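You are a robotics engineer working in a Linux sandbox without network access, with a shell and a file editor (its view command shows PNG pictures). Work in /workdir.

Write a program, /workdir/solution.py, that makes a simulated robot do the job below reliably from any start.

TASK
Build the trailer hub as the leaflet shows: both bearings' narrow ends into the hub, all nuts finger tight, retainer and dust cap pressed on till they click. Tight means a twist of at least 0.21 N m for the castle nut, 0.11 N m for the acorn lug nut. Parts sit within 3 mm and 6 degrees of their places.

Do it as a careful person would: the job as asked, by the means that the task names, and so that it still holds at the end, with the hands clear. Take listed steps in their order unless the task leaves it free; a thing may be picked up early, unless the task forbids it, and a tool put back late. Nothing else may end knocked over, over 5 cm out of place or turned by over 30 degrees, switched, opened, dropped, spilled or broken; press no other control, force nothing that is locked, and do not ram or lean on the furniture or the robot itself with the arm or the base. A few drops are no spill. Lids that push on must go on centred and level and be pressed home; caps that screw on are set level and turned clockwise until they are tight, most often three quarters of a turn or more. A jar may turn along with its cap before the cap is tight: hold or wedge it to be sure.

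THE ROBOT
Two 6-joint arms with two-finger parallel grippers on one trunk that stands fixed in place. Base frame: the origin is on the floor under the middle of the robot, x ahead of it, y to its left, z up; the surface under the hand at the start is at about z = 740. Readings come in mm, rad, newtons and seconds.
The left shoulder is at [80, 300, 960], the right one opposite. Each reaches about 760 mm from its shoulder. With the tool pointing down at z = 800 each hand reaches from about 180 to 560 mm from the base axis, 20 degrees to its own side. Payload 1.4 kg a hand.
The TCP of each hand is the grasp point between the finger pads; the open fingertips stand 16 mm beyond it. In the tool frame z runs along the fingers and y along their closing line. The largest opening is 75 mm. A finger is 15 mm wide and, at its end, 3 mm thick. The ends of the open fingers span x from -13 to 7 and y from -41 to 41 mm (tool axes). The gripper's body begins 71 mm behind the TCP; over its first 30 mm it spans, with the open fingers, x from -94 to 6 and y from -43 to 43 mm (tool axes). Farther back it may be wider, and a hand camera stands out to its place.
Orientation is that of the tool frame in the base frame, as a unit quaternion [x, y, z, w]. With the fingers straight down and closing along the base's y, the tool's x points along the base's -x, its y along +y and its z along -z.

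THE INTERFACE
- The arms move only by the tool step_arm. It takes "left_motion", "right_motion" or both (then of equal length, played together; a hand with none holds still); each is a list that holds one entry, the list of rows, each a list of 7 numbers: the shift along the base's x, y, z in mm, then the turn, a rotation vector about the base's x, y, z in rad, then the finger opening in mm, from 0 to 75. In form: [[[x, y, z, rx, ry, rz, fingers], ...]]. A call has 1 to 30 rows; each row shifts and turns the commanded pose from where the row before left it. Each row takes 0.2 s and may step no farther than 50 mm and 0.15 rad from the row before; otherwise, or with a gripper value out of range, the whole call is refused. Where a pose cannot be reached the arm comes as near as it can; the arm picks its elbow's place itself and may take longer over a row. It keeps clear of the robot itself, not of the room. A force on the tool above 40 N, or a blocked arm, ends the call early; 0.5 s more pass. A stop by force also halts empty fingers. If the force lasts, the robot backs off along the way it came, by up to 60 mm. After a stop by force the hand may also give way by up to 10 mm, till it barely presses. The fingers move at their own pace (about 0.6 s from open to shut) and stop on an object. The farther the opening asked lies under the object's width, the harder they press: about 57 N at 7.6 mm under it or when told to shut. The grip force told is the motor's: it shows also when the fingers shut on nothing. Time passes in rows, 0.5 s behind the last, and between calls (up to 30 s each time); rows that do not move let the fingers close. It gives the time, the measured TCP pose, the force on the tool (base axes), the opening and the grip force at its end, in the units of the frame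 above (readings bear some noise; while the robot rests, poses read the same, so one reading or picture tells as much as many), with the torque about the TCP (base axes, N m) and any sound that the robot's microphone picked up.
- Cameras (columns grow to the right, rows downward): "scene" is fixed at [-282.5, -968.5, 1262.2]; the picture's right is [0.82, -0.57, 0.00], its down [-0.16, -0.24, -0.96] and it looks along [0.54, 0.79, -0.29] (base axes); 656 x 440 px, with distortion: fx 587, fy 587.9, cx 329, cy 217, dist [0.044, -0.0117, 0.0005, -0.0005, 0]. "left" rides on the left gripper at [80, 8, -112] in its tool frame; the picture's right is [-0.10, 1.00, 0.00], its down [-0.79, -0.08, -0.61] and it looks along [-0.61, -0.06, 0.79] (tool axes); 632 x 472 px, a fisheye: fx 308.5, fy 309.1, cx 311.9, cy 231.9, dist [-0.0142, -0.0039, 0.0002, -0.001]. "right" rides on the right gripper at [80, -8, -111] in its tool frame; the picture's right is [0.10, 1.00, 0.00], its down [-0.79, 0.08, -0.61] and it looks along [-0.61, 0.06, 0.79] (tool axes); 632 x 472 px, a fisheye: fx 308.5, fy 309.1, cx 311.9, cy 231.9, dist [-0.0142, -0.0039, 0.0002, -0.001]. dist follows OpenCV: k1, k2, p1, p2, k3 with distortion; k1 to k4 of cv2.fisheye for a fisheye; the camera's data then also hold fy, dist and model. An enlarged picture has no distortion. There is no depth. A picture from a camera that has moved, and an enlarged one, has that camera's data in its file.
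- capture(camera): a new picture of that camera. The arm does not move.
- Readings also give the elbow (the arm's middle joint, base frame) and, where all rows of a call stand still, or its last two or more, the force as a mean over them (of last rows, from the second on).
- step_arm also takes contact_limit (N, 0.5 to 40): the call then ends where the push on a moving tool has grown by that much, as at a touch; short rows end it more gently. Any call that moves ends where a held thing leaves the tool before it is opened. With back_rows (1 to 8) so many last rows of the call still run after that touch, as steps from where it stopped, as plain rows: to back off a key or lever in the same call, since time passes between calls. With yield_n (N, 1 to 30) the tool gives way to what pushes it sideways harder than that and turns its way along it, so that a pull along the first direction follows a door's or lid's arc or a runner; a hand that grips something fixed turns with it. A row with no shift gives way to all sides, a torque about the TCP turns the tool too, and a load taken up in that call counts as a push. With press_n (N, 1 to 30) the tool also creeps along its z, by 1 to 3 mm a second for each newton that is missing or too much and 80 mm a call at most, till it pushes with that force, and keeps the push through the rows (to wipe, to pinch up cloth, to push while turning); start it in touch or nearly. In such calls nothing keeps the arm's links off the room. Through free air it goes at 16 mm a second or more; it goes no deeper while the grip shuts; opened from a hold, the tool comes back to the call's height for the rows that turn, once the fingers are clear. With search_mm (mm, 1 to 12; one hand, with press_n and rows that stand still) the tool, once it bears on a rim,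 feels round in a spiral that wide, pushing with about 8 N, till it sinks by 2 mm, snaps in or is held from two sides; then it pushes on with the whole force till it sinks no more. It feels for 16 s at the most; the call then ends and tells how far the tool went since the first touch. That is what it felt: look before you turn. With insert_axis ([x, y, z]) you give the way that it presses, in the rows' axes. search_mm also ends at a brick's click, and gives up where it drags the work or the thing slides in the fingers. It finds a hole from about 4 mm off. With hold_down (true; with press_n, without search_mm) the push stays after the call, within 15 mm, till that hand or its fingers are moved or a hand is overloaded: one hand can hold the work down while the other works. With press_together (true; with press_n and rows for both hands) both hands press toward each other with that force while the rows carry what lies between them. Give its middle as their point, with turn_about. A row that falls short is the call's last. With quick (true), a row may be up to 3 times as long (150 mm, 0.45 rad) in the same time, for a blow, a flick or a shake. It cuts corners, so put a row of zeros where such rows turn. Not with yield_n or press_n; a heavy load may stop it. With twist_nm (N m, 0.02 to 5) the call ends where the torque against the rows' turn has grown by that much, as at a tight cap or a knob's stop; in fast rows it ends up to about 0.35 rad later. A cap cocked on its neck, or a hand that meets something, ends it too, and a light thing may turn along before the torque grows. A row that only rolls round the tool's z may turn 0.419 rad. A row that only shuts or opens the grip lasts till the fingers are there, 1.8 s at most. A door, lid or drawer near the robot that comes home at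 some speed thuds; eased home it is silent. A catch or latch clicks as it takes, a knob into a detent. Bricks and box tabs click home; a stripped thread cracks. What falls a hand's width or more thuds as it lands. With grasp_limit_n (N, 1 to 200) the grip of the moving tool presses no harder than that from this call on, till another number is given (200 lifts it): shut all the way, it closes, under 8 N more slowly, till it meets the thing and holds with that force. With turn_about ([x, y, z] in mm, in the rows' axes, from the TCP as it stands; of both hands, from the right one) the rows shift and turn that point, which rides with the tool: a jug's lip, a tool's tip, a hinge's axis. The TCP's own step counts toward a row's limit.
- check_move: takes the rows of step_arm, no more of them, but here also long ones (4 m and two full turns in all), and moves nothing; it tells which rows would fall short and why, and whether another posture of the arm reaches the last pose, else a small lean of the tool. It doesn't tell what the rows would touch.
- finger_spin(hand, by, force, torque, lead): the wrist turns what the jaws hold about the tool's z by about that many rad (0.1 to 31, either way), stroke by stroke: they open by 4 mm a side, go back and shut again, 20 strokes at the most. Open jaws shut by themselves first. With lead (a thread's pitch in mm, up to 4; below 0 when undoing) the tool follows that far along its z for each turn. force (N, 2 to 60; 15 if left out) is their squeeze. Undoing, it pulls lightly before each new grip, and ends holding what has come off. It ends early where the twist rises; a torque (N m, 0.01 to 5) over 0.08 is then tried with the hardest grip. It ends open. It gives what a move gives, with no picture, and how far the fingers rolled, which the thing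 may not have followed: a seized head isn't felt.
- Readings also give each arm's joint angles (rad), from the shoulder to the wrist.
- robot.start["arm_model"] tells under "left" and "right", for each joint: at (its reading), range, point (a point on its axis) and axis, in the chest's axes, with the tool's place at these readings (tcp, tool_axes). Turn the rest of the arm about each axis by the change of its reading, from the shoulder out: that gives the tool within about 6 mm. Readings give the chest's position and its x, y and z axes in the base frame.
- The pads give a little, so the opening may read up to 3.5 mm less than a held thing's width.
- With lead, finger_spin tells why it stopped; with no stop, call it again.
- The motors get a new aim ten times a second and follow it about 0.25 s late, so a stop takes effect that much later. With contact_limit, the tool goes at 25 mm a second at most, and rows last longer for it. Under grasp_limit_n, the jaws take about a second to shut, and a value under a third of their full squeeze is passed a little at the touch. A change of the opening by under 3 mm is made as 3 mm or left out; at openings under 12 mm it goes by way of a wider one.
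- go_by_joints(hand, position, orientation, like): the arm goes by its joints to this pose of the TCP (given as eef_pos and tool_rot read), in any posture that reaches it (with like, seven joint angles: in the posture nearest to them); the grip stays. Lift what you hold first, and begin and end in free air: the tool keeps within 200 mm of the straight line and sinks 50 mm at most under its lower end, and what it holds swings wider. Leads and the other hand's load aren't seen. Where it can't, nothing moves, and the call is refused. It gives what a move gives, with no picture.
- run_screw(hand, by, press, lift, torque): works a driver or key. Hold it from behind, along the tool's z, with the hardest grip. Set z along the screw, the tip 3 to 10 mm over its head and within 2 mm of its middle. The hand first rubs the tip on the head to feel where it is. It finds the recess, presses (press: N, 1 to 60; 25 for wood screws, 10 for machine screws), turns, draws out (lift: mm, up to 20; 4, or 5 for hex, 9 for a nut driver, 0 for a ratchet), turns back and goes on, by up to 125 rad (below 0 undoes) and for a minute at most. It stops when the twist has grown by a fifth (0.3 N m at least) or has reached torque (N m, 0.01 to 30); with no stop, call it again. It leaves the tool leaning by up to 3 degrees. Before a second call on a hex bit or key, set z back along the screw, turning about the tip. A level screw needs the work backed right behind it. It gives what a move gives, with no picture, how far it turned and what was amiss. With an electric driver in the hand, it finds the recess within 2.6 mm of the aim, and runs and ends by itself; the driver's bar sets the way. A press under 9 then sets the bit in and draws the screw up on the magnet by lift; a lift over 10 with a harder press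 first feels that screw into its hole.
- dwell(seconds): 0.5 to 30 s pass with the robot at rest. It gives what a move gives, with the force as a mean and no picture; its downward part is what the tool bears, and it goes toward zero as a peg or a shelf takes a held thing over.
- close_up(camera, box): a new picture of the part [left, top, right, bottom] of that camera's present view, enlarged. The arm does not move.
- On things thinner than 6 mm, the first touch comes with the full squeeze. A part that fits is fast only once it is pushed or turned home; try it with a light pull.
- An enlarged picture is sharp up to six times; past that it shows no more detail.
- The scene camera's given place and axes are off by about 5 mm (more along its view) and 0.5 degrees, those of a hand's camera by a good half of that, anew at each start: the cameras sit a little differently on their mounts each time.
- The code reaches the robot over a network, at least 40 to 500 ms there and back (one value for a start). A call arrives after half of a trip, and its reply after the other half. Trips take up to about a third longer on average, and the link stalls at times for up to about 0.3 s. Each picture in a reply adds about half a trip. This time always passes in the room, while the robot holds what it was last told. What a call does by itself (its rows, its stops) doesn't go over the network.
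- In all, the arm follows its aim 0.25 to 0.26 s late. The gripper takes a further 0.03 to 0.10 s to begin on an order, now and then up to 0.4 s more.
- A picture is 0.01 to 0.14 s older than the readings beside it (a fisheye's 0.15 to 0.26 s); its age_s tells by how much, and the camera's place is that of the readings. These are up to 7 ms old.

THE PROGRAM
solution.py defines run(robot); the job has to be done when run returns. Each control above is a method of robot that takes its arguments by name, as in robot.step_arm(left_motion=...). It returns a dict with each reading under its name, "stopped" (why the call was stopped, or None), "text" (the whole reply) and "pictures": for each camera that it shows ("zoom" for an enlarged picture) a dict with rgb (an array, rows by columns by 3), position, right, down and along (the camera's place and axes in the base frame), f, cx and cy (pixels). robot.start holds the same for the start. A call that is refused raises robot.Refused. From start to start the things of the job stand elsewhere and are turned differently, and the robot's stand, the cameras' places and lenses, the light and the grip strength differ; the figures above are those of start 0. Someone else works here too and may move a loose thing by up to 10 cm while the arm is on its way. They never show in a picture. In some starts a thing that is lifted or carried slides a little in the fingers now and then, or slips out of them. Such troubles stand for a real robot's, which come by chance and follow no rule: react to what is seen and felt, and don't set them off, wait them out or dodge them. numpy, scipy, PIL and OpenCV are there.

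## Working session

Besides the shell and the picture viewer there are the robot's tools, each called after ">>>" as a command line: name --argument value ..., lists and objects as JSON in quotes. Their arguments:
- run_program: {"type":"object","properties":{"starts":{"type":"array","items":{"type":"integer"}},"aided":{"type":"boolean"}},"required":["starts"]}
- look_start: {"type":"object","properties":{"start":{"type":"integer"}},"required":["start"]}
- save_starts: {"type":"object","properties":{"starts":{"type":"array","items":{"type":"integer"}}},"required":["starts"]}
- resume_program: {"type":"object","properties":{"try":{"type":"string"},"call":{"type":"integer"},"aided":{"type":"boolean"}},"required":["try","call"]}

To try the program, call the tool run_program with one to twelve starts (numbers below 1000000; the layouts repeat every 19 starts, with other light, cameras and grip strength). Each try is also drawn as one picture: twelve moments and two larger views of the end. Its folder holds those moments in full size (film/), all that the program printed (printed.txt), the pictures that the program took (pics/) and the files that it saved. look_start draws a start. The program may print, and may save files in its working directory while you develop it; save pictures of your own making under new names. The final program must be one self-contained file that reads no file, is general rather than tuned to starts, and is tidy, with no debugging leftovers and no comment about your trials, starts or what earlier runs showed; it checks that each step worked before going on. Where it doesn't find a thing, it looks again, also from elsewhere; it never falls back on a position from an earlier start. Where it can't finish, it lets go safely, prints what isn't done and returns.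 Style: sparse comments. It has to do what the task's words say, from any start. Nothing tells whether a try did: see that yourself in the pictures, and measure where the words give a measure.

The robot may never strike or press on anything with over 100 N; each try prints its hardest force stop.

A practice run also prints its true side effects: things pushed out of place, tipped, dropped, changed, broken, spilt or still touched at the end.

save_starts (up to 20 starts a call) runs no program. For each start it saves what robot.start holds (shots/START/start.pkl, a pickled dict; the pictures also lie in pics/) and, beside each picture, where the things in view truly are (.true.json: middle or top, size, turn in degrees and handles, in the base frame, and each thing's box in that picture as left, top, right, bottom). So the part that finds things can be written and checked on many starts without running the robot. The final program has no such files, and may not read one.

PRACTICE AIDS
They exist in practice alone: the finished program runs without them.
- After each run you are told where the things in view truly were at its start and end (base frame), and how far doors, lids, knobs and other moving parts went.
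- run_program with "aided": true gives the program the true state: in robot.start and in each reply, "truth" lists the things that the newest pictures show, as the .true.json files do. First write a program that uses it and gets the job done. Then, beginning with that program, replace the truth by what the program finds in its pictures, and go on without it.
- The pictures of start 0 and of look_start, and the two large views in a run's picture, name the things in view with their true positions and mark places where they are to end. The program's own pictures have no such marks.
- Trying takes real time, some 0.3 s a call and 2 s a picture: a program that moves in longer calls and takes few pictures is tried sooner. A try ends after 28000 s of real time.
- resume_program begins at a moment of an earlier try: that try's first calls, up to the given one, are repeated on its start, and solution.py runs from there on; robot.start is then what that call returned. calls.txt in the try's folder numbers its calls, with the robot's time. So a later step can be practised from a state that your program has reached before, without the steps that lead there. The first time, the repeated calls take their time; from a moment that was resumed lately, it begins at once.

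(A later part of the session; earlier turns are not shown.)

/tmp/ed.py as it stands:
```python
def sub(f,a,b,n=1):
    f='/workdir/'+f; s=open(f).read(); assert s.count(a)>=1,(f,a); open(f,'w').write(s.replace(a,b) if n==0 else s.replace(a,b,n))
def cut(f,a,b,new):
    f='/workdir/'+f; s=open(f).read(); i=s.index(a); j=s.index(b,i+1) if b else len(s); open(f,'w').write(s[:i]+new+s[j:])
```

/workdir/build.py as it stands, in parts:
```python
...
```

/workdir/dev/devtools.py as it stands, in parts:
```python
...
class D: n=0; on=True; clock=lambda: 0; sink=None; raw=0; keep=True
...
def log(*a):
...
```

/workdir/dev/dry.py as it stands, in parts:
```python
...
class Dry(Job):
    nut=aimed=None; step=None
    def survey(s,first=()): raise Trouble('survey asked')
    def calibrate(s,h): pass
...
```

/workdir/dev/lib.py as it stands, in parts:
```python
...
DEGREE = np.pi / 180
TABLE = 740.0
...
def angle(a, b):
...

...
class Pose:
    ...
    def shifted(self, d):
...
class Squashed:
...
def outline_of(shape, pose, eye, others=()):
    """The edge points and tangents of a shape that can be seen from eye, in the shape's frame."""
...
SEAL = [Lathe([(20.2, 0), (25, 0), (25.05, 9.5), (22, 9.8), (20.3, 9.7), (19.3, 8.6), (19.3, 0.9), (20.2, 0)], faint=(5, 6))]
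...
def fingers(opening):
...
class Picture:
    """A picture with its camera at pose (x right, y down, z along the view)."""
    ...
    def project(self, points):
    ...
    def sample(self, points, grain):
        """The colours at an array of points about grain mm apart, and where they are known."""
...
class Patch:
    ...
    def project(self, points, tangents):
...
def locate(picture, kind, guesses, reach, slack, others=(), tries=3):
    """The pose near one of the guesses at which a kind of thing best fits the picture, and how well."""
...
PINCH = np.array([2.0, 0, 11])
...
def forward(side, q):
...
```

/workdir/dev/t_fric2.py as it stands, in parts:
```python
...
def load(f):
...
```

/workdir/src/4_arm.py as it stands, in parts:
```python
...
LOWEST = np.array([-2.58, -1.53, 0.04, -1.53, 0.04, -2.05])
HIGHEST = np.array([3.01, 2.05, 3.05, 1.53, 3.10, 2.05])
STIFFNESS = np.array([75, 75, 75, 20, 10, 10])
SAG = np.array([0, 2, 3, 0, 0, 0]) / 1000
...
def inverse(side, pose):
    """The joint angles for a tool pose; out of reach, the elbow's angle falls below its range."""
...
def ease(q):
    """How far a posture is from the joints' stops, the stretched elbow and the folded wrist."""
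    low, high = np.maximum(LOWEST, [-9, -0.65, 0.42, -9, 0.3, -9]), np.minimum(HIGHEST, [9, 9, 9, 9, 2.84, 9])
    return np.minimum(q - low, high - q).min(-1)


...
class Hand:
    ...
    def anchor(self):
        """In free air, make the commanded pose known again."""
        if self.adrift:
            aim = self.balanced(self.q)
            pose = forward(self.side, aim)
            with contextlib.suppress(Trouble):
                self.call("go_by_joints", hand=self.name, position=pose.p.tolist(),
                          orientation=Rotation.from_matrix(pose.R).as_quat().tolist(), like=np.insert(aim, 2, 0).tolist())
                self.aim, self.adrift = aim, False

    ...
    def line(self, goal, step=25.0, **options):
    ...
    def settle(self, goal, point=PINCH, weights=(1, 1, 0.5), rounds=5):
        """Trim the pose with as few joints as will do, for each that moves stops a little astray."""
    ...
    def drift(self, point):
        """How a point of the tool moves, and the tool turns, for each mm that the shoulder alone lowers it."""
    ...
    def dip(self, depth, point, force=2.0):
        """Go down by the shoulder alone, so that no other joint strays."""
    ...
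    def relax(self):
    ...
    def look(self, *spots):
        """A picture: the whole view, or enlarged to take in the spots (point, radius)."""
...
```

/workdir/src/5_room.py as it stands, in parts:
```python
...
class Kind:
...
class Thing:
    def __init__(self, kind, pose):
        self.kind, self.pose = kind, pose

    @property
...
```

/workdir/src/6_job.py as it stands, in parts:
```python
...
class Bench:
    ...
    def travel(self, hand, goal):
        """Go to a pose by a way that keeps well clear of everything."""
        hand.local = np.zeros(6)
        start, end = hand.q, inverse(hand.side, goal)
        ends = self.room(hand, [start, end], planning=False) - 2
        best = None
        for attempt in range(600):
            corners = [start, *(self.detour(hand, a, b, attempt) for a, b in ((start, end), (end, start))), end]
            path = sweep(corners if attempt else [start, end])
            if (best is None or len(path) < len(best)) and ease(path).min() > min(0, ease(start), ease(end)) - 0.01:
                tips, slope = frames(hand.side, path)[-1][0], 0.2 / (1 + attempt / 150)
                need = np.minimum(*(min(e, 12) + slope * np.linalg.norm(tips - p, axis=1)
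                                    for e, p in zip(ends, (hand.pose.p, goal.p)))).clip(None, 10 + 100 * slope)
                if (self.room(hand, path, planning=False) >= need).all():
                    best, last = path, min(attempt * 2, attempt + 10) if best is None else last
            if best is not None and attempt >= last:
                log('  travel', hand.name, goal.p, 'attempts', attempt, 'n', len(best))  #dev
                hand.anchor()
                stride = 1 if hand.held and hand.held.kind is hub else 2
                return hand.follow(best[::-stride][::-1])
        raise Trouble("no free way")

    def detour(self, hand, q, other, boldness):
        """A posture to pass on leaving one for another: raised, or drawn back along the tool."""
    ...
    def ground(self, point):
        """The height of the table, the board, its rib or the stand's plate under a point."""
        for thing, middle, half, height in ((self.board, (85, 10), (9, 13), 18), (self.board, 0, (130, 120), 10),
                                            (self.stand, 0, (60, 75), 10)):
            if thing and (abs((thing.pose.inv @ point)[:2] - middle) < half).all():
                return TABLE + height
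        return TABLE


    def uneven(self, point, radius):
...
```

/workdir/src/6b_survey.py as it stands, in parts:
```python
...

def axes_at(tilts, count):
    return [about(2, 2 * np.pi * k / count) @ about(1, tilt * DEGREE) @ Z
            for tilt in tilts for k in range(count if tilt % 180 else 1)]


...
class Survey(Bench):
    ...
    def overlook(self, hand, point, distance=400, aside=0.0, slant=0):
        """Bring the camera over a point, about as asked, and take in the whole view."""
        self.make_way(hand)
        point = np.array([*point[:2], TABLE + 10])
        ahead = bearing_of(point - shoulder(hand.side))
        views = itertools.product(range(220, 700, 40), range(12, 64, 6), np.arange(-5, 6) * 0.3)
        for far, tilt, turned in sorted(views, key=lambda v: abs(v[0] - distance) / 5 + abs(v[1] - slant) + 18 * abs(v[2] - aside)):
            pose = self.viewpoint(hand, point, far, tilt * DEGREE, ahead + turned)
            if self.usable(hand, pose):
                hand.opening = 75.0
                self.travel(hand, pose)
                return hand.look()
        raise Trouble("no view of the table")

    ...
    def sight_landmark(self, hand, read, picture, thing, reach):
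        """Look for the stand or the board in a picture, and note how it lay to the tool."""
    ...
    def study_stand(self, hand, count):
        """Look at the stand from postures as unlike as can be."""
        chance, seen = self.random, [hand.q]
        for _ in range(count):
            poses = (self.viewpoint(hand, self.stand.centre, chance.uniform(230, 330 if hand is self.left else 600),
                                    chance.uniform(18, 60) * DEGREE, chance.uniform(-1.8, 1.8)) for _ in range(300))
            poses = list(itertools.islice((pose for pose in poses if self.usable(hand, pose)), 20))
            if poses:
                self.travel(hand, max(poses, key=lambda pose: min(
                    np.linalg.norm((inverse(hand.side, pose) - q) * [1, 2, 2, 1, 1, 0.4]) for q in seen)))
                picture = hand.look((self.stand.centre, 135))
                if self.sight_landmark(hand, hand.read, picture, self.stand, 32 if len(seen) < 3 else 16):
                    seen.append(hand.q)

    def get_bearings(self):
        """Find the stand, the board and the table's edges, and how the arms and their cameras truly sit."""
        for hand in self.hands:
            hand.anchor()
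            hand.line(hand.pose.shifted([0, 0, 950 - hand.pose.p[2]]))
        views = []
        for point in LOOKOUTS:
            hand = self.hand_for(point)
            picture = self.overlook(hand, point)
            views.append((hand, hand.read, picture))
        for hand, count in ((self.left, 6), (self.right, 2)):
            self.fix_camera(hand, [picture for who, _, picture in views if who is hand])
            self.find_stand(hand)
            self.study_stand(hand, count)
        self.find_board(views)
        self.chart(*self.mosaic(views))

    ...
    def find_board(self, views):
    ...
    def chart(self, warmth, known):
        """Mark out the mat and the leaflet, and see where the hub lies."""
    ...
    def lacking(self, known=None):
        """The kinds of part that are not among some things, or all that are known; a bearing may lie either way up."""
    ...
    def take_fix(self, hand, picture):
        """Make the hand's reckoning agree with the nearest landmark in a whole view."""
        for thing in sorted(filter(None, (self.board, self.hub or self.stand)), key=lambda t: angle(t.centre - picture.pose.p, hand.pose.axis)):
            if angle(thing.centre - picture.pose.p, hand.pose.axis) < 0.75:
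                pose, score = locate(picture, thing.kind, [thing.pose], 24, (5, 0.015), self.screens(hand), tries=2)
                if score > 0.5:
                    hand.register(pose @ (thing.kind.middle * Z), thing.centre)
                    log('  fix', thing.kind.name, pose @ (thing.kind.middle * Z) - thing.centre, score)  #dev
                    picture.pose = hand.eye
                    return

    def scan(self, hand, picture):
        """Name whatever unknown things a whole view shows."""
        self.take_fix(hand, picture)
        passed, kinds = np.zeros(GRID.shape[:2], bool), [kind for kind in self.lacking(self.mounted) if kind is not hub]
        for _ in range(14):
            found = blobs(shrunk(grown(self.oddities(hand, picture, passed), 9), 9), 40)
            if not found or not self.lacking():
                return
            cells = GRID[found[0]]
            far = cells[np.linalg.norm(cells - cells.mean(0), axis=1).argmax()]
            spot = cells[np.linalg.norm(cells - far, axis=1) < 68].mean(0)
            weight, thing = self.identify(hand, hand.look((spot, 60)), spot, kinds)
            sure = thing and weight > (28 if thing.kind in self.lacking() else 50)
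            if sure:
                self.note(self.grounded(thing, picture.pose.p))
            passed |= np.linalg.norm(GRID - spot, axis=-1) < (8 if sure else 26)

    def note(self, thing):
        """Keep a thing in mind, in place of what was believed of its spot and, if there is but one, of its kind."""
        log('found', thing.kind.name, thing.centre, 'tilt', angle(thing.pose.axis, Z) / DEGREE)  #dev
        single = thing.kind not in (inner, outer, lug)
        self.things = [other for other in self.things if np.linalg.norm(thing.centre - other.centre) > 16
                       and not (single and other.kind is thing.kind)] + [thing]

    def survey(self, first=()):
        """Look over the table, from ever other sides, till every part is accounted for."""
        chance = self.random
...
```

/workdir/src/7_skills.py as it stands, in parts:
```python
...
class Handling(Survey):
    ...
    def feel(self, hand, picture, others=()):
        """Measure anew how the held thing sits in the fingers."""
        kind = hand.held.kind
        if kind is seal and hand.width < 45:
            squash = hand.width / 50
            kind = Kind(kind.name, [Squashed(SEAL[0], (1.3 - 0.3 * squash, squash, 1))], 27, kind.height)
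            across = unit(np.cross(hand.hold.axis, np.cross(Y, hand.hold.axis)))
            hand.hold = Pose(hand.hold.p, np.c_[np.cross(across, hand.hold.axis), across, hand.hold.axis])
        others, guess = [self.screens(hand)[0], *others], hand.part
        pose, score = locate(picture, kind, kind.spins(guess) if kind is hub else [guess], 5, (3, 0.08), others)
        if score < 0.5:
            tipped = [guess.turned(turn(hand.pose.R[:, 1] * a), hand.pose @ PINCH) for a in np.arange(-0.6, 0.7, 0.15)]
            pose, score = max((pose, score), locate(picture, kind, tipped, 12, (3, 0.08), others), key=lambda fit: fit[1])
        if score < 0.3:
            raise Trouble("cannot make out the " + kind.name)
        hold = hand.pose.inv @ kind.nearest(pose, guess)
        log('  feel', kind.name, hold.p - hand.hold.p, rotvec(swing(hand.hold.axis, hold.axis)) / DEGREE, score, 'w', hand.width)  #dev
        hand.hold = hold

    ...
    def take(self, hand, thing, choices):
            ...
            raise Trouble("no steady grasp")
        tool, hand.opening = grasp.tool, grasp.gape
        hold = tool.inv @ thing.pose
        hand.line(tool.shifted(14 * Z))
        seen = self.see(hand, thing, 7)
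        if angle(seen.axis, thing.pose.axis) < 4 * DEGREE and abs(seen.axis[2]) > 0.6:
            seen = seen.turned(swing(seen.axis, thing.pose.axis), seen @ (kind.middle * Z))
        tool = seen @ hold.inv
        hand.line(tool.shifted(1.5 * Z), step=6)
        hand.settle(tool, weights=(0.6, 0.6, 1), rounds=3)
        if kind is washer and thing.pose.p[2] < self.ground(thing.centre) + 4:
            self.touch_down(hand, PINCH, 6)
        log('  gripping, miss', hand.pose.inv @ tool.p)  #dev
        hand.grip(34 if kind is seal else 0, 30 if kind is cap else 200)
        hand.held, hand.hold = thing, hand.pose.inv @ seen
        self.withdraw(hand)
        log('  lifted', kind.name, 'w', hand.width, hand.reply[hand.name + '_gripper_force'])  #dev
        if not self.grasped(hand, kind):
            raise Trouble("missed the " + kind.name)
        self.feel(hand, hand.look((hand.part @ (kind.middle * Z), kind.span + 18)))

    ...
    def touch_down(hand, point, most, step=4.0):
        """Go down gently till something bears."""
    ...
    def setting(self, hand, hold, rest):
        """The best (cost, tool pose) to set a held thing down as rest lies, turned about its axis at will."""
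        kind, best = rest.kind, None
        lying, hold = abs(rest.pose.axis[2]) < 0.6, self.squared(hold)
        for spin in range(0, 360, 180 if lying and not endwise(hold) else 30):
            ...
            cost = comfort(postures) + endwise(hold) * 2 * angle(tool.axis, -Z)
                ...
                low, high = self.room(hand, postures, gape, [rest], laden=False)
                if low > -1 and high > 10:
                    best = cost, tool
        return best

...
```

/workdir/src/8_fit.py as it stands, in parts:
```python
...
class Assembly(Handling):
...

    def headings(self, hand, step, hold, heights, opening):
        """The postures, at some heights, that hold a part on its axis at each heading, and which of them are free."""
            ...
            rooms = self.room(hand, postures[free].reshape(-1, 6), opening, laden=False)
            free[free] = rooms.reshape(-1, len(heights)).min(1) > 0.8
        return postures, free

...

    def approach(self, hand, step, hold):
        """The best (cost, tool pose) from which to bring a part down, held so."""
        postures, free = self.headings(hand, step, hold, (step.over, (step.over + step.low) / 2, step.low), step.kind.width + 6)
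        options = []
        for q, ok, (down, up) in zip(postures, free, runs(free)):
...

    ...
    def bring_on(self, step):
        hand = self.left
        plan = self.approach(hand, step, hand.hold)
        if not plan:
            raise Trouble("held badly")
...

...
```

View /tmp/m.png

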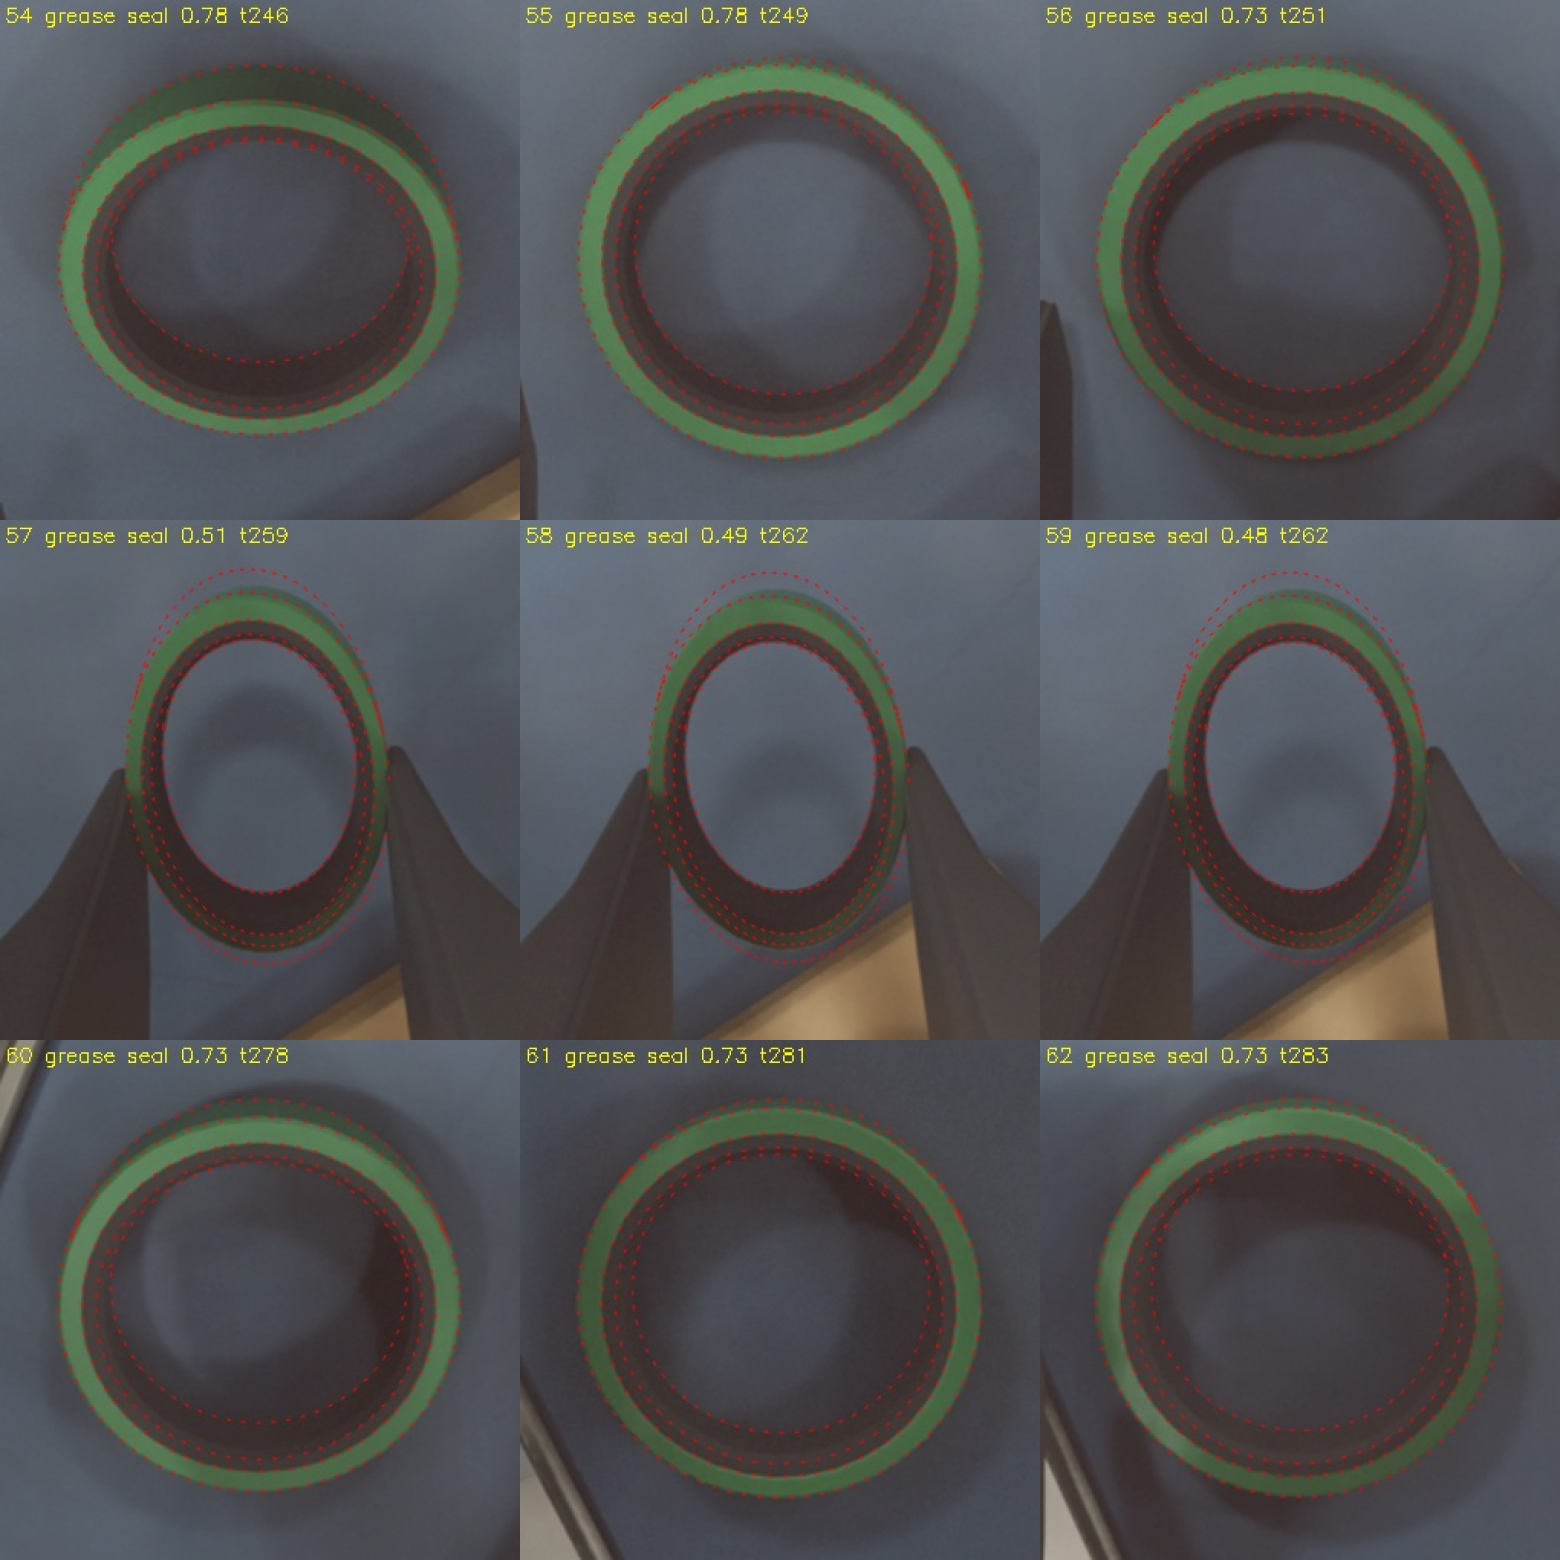

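```bash
cd /workdir && for s in 19 21 24 27 29; do echo "== $s"; grep -E "gripping" runs/048_start$s/log.txt | sed 's/.*miss//' | tr '\n' ' '; echo; done; cat > dev/t_seal2.py <<'EOF'
import sys,glob,pickle; sys.path.insert(0,'/workdir/dev')
from lib import *
import devtools; devtools.D.on=False
# radial profile edges of the seal seen on the table
for r in sorted(glob.glob('/workdir/runs/048_start*')):
    n=0
    for f in sorted(glob.glob(r+'/raw/*.pkl')):
        o=pickle.load(open(f,'rb'))
        if o['side']<0 or not (55<o['width']<70): continue
        tool=forward(1,o['read']+o['offsets']); p=Picture(o['data'],tool@Pose(*o['mount']))
        g=[Pose(tool@PINCH-h*Z) for h in (15,22,45,55)]
        pose,s=locate(p,seal,g,14,(4,.06),[(fingers(o['width']),tool)],tries=5)
        if s<.6 or angle(pose.axis,Z)>.1: continue
        R=np.arange(17,28,.05); T=np.linspace(0,6.28,90)
        pts=np.array([[pose@[a*np.cos(t),a*np.sin(t),9.6] for a in R] for t in T]); rgb,_=p.sample(pts,.05); rgb=rgb.astype(float)
        gr=(rgb[...,1]-rgb[...,0]).mean(0); gr2=(rgb[...,1]-rgb[...,2]).mean(0); d=np.gradient(cv2.GaussianBlur(gr[None],(0,0),3)[0]); d2=np.gradient(cv2.GaussianBlur(gr2[None],(0,0),3)[0])
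        print(r[-7:],f[-7:-4],'%.2f'%s,'dist %.0f'%np.linalg.norm(pose.p-p.pose.p),'green from %.2f to %.2f / %.2f %.2f'%(R[d.argmax()],R[d.argmin()],R[d2.argmax()],R[d2.argmin()]),'f',o['data']['f']); n+=1
        if n>2: break
EOF
python3 dev/t_seal2.py
```

```text
== 19
 [-0.92 -0.03  0.18]  [-0.27 -1.82  0.8 ]  [-1.57 -0.97  1.01]  [-1.05  0.03  1.13]  [-1.    0.11  0.39]  [ 2.07 -0.27  2.04]  [-0.27 -0.52 -0.29] 
== 21
 [ 0.31 -1.1   0.24]  [-0.06  0.08  0.96]  [0.03 0.13 0.71]  [-0.05  0.39  0.47]  [-1.24  0.78 -0.2 ]  [-0.52 -1.42  1.13]  [-0.58 -1.44  0.19]  [-0.1  -0.47  0.89] 
== 24
 [ 0.6  -1.74  0.22] 
== 27
 [ 3.36 -1.58  4.05]  [ 3.31 -1.72  2.28]  [ 0.25 -0.47  0.43]  [ 1.13 -0.22  1.66]  [-0.78 -0.04  0.41]  [-0.53  0.29  0.16]  [1.   0.61 1.44]  [0.05 0.09 0.53] 
== 29
 [ 0.26 -0.19  0.55]  [0.82 1.02 1.87]  [0.32 0.03 1.  ]  [ 0.79 -0.87  1.79]  [-0.31 -0.3   0.77]  [ 0.31 -0.95  1.2 ]  [-0.78  0.75  0.71]  [-0.27  0.62  1.2 ] 
start19 049 0.86 dist 183 green from 22.00 to 25.05 / 22.00 25.05 f 877.6
start19 050 0.79 dist 161 green from 22.05 to 25.05 / 22.05 25.05 f 1078.2
start19 053 0.73 dist 188 green from 22.05 to 25.10 / 22.05 25.10 f 1094.9
start21 052 0.87 dist 192 green from 22.00 to 25.05 / 22.00 25.05 f 877.6
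start21 053 0.77 dist 164 green from 22.00 to 25.00 / 22.00 25.00 f 1083.9
start21 056 0.86 dist 188 green from 22.00 to 25.05 / 22.00 25.00 f 1113.0
start27 075 0.78 dist 187 green from 22.00 to 25.05 / 21.95 25.05 f 824.4
start27 076 0.78 dist 194 green from 22.05 to 25.10 / 22.00 25.10 f 890.3
start27 077 0.73 dist 160 green from 22.00 to 25.05 / 22.00 25.05 f 1064.4
start29 055 0.76 dist 187 green from 22.00 to 25.05 / 22.00 25.05 f 867.8
start29 056 0.72 dist 162 green from 22.00 to 25.00 / 22.00 25.00 f 1074.9
start29 059 0.78 dist 188 green from 22.00 to 25.05 / 22.00 25.05 f 1127.1
```

```bash
cd /workdir && python3 - <<'EOF'
import sys; sys.path.insert(0,'/tmp')
from ed import *
sub('src/7_skills.py',"""            squash = hand.width / 50
            kind = Kind(kind.name, [Squashed(SEAL[0], (1.3 - 0.3 * squash, squash, 1))], 27, kind.height)
""","""            kind = Kind(kind.name, [Squashed(SEAL[0], (0.99, hand.width / 50, 1))], 25, kind.height)
""")
sub('src/4_arm.py',"STIFFNESS =","EASY = np.maximum(LOWEST, [-9, -0.65, 0.42, -9, 0.3, -9]), np.minimum(HIGHEST, [9, 9, 9, 9, 2.84, 9])\nSTIFFNESS =")
sub('src/4_arm.py',"""    low, high = np.maximum(LOWEST, [-9, -0.65, 0.42, -9, 0.3, -9]), np.minimum(HIGHEST, [9, 9, 9, 9, 2.84, 9])
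    return np.minimum(q - low, high - q).min(-1)""","""    return np.minimum(q - EASY[0], EASY[1] - q).min(-1)""")
sub('src/6_job.py',"*(self.detour(hand, a, b, attempt) for a, b in ((start, end), (end, start))), end]","*(self.detour(hand, *way, attempt).clip(*EASY) for way in ((start, end), (end, start))), end]")
sub('src/6_job.py',"last = path, min(attempt * 2, attempt + 10) if","last = path, min(attempt * 2, attempt + 10, 599) if")
sub('src/6_job.py',"        return TABLE\n\n\n","        return TABLE\n\n")
sub('src/6b_survey.py',"""                hand.opening = 75.0
                self.travel(hand, pose)
                return hand.look()
""","""                hand.opening = 75.0
                self.travel(hand, pose)
                return hand.look()
""")
sub('src/6b_survey.py',"""            if poses:
                self.travel(hand, max(poses, key=lambda pose: min(
                    np.linalg.norm((inverse(hand.side, pose) - q) * [1, 2, 2, 1, 1, 0.4]) for q in seen)))
""","""            with contextlib.suppress(Trouble):
                self.travel(hand, max(poses, default=hand.pose, key=lambda pose: min(
                    np.linalg.norm((inverse(hand.side, pose) - q) * [1, 2, 2, 1, 1, 0.4]) for q in seen)))
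""")
sub('src/6b_survey.py',"""        self.find_board(views)
        self.chart(""","""        lookouts = views[:]
        self.find_board(views)
        for (hand, read, picture), thing in itertools.product(lookouts, filter(None, (self.board, self.stand))):
            picture.pose = forward(hand.side, read + hand.offsets) @ hand.mount
            if share_in_view(picture, thing) > 0.6 and np.linalg.norm(thing.centre - picture.pose.p) < 560:
                self.sight_landmark(hand, read, picture, thing, 24)
        self.chart(""")
sub('src/6b_survey.py',"def axes_at(","""def share_in_view(picture, thing):
    uv = picture.project(thing.pose @ outline_of(thing.kind.shape, thing.pose, picture.pose.p)[0])
    return ((uv > 0) & (uv < picture.rgb.shape[1::-1])).all(1).mean()


def axes_at(""")
sub('src/6b_survey.py',"""        for thing in sorted(filter(None, (self.board, self.hub or self.stand)), key=lambda t: angle(t.centre - picture.pose.p, hand.pose.axis)):
            if angle(thing.centre - picture.pose.p, hand.pose.axis) < 0.75:
""","""        for thing in sorted(filter(None, (self.board, self.hub or self.stand)), key=lambda t: np.linalg.norm(t.centre - picture.pose.p)):
            if share_in_view(picture, thing) > 0.55:
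""")
sub('src/6b_survey.py',"""            sure = thing and weight > (28 if thing.kind in self.lacking() else 50)
            if sure:
""","""            sure = thing and weight > (55 if thing.kind not in self.lacking() else 30 if thing.kind is lug else 45)
            if sure:
                thing.evidence = weight
""")
cut('src/6b_survey.py',"    def note(self, thing):","    def survey(",'''    def note(self, thing):
        """Keep a thing in mind, unless there is better evidence for its spot; it may have been moved there."""
        log('found', thing.kind.name, thing.centre, 'tilt', angle(thing.pose.axis, Z) / DEGREE, thing.evidence)  #dev
        rivals = [t for t in self.things if np.linalg.norm(thing.centre - t.centre) < 0.7 * (thing.kind.radius + t.kind.radius)]
        if all(thing.evidence > t.evidence for t in rivals):
            single = thing.kind not in (inner, outer, lug)
            self.things = [t for t in self.things if t not in rivals and not (single and t.kind is thing.kind)] + [thing]

''')
sub('src/5_room.py',"        self.kind, self.pose = kind, pose\n","        self.kind, self.pose, self.evidence = kind, pose, 999.0\n")
sub('src/6b_survey.py',"0.7 * (thing.kind.radius + t.kind.radius)]","0.35 * (thing.kind.width + t.kind.width)]")
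sub('src/7_skills.py',"""        hand.line(tool.shifted(1.5 * Z), step=6)
        hand.settle(tool, weights=(0.6, 0.6, 1), rounds=3)
        if kind is washer and thing.pose.p[2] < self.ground(thing.centre) + 4:
            self.touch_down(hand, PINCH, 6)
""","""        hover = tool.shifted(-4 * hand.drift(PINCH)[:3])
        hand.line(hover.shifted(Z), step=6)
        hand.settle(hover, weights=(0.6, 0.6, 0.3), rounds=3)
        hand.dip(max(1.0, (hand.pose @ PINCH - tool @ PINCH)[2]), PINCH, 0.5)
        if kind is washer and thing.pose.p[2] < self.ground(thing.centre) + 4:
            self.touch_down(hand, PINCH, 4)
        hand.relax()
""")
sub('src/7_skills.py',"""                if low > -1 and high > 10:
                    best = cost, tool
""","""                cost += max(0, -1 - low)
                if low > -8 and high > 10 and (not best or cost < best[0]):
                    best = cost, tool
""")
EOF
python3 build.py dev/x17.py && cd dev && timeout 300 python3 dry.py 0 8 2>&1 | cut -c1-400; grep -n "def make" -A25 t_survey.py | head -60
```

```text
8 13 FAIL KeyError() t171 p33 cpu9 GRE-15 INN+15 HUB+15 OUT+15 !!held badly OUT+15 !!held badly OUT+5 !!held badly 
16:def make(r):
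17-    B,V=bench(r,Off); B.V=V; B.r=r; B.nozoom=0
18-    views=[(v['hand'],v['read'],v['pic']) for v in V]
19-    B.find_board(views); B.chart(*B.mosaic(views)); return B,V
20-if __name__=='__main__':
21-  ims=[]
22-  for r in RUNS[int(sys.argv[1]):int(sys.argv[2])]:
23-    log('=====',r); B,V=make(r)
24-    for v in V:
25-        p=B.goto(v); odd=B.oddities(v['hand'],p,np.zeros(GRID.shape[:2],bool)); rgb,known=plan_view(v['hand'],p)
26-        im=(rgb*np.where(known,1,.45)[...,None]).astype(np.uint8); im[odd]=(255,0,0); im[shadow(B.unknown[:1],np.array([400,0,1e5]))&~shrunk(shadow(B.unknown[:1],np.array([400,0,1e5])),3)]=(255,255,0)
27-        ims.append(im[::-1,::-1,::-1].copy())
28-    ims.append(np.dstack([B.mat*200]*3).astype(np.uint8)[::-1,::-1])
29-  devtools.sheet(ims,4,size=490)
```

```bash
cd /workdir && python3 - <<'EOF'
import sys; sys.path.insert(0,'/tmp')
from ed import *
sub('src/8_fit.py',"def headings(self, hand, step, hold, heights, opening):","def headings(self, hand, step, hold, heights, opening, margin=0.8):")
sub('src/8_fit.py',".min(1) > 0.8\n",".min(1) > margin\n")
sub('src/8_fit.py',"def approach(self, hand, step, hold):","def approach(self, hand, step, hold, margin=0.8):")
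sub('src/8_fit.py',"""        postures, free = self.headings(hand, step, hold, (step.over, (step.over + step.low) / 2, step.low), step.kind.width + 6)
""","""        heights = step.over, (step.over + step.low) / 2, step.low
        postures, free = self.headings(hand, step, hold, heights, step.kind.width + 6, margin)
""")
sub('src/8_fit.py',"plan = self.approach(hand, step, hand.hold)\n","plan = self.approach(hand, step, hand.hold) or self.approach(hand, step, hand.hold, -1.5)\n")
sub('src/7_skills.py',"(hand.pose @ PINCH - tool @ PINCH)[2]), PINCH, 0.5)","(hand.pose @ PINCH - tool @ PINCH)[2] - 0.6), PINCH, 0.5)")
EOF
python3 build.py dev/x17.py && cd dev && (timeout 300 python3 dry.py 0 8 10 2>&1 | cut -c1-400 & timeout 300 python3 dry.py 0 5 13 2>&1 | cut -c1-400; wait); grep gripping /tmp/dry/8/log.txt | head -5
```

```text
8 13 OK t741 p120 cpu12 GRE-15 INN+15 HUB+15 OUT+15 WAS+15 CAS+15 w15/190 RET+15 DUS+15 LUG-45 w15/190 LUG-45 w15/190 LUG-45 w15/190 LUG-45 w10/190 re:lug LUG+45 w10/190 BUMPS [(-4, 'lug nut', ['let_go', 'withdraw', 'line'])]
10 13 OK t839 p132 cpu26 GRE-15 INN+25 HUB+15 OUT+15 WAS+25 CAS+15 w15/190 RET+15 DUS+15 LUG-45 w15/190 re:lug LUG-35 w15/190 re:lug LUG+15 w15/190 re:lug LUG-35 w10/190 re:lug LUG-35 w10/190 
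5 13 OK t799 p128 cpu23 GRE-15 INN+15 re:lug HUB+15 OUT+15 WAS+25 CAS+15 w15/190 RET+25 DUS+15 LUG+15 w15/190 LUG-45 w15/190 LUG-45 w15/190 re:lug LUG-35 w10/190 re:lug LUG-35 w10/190 BUMPS [(-4, 'grease seal', ['bring_on', 'bring_on', 'sink'])]
13 13 OK t868 p136 cpu27 GRE-15 INN+15 re:lug HUB+15 OUT+35 re:was WAS+15 CAS+15 w15/190 re:ret RET+15 DUS+15 LUG-45 w15/190 LUG-45 w15/190 LUG-45 w15/190 re:lug LUG-45 w10/190 re:lug LUG+15 w10/190 BUMPS [(-5, 'lug nut', ['restage', 'put', 'let_go'])]
  14.0   gripping, miss [ 0.28 -1.01 -1.34]
  55.2   gripping, miss [-0.8  -0.05  0.19]
  91.3   gripping, miss [-0.95 -0.01 -0.88]
 128.4   gripping, miss [-1.39 -0.15 -0.66]
 156.6   gripping, miss [-1.28  0.03 -1.21]
```

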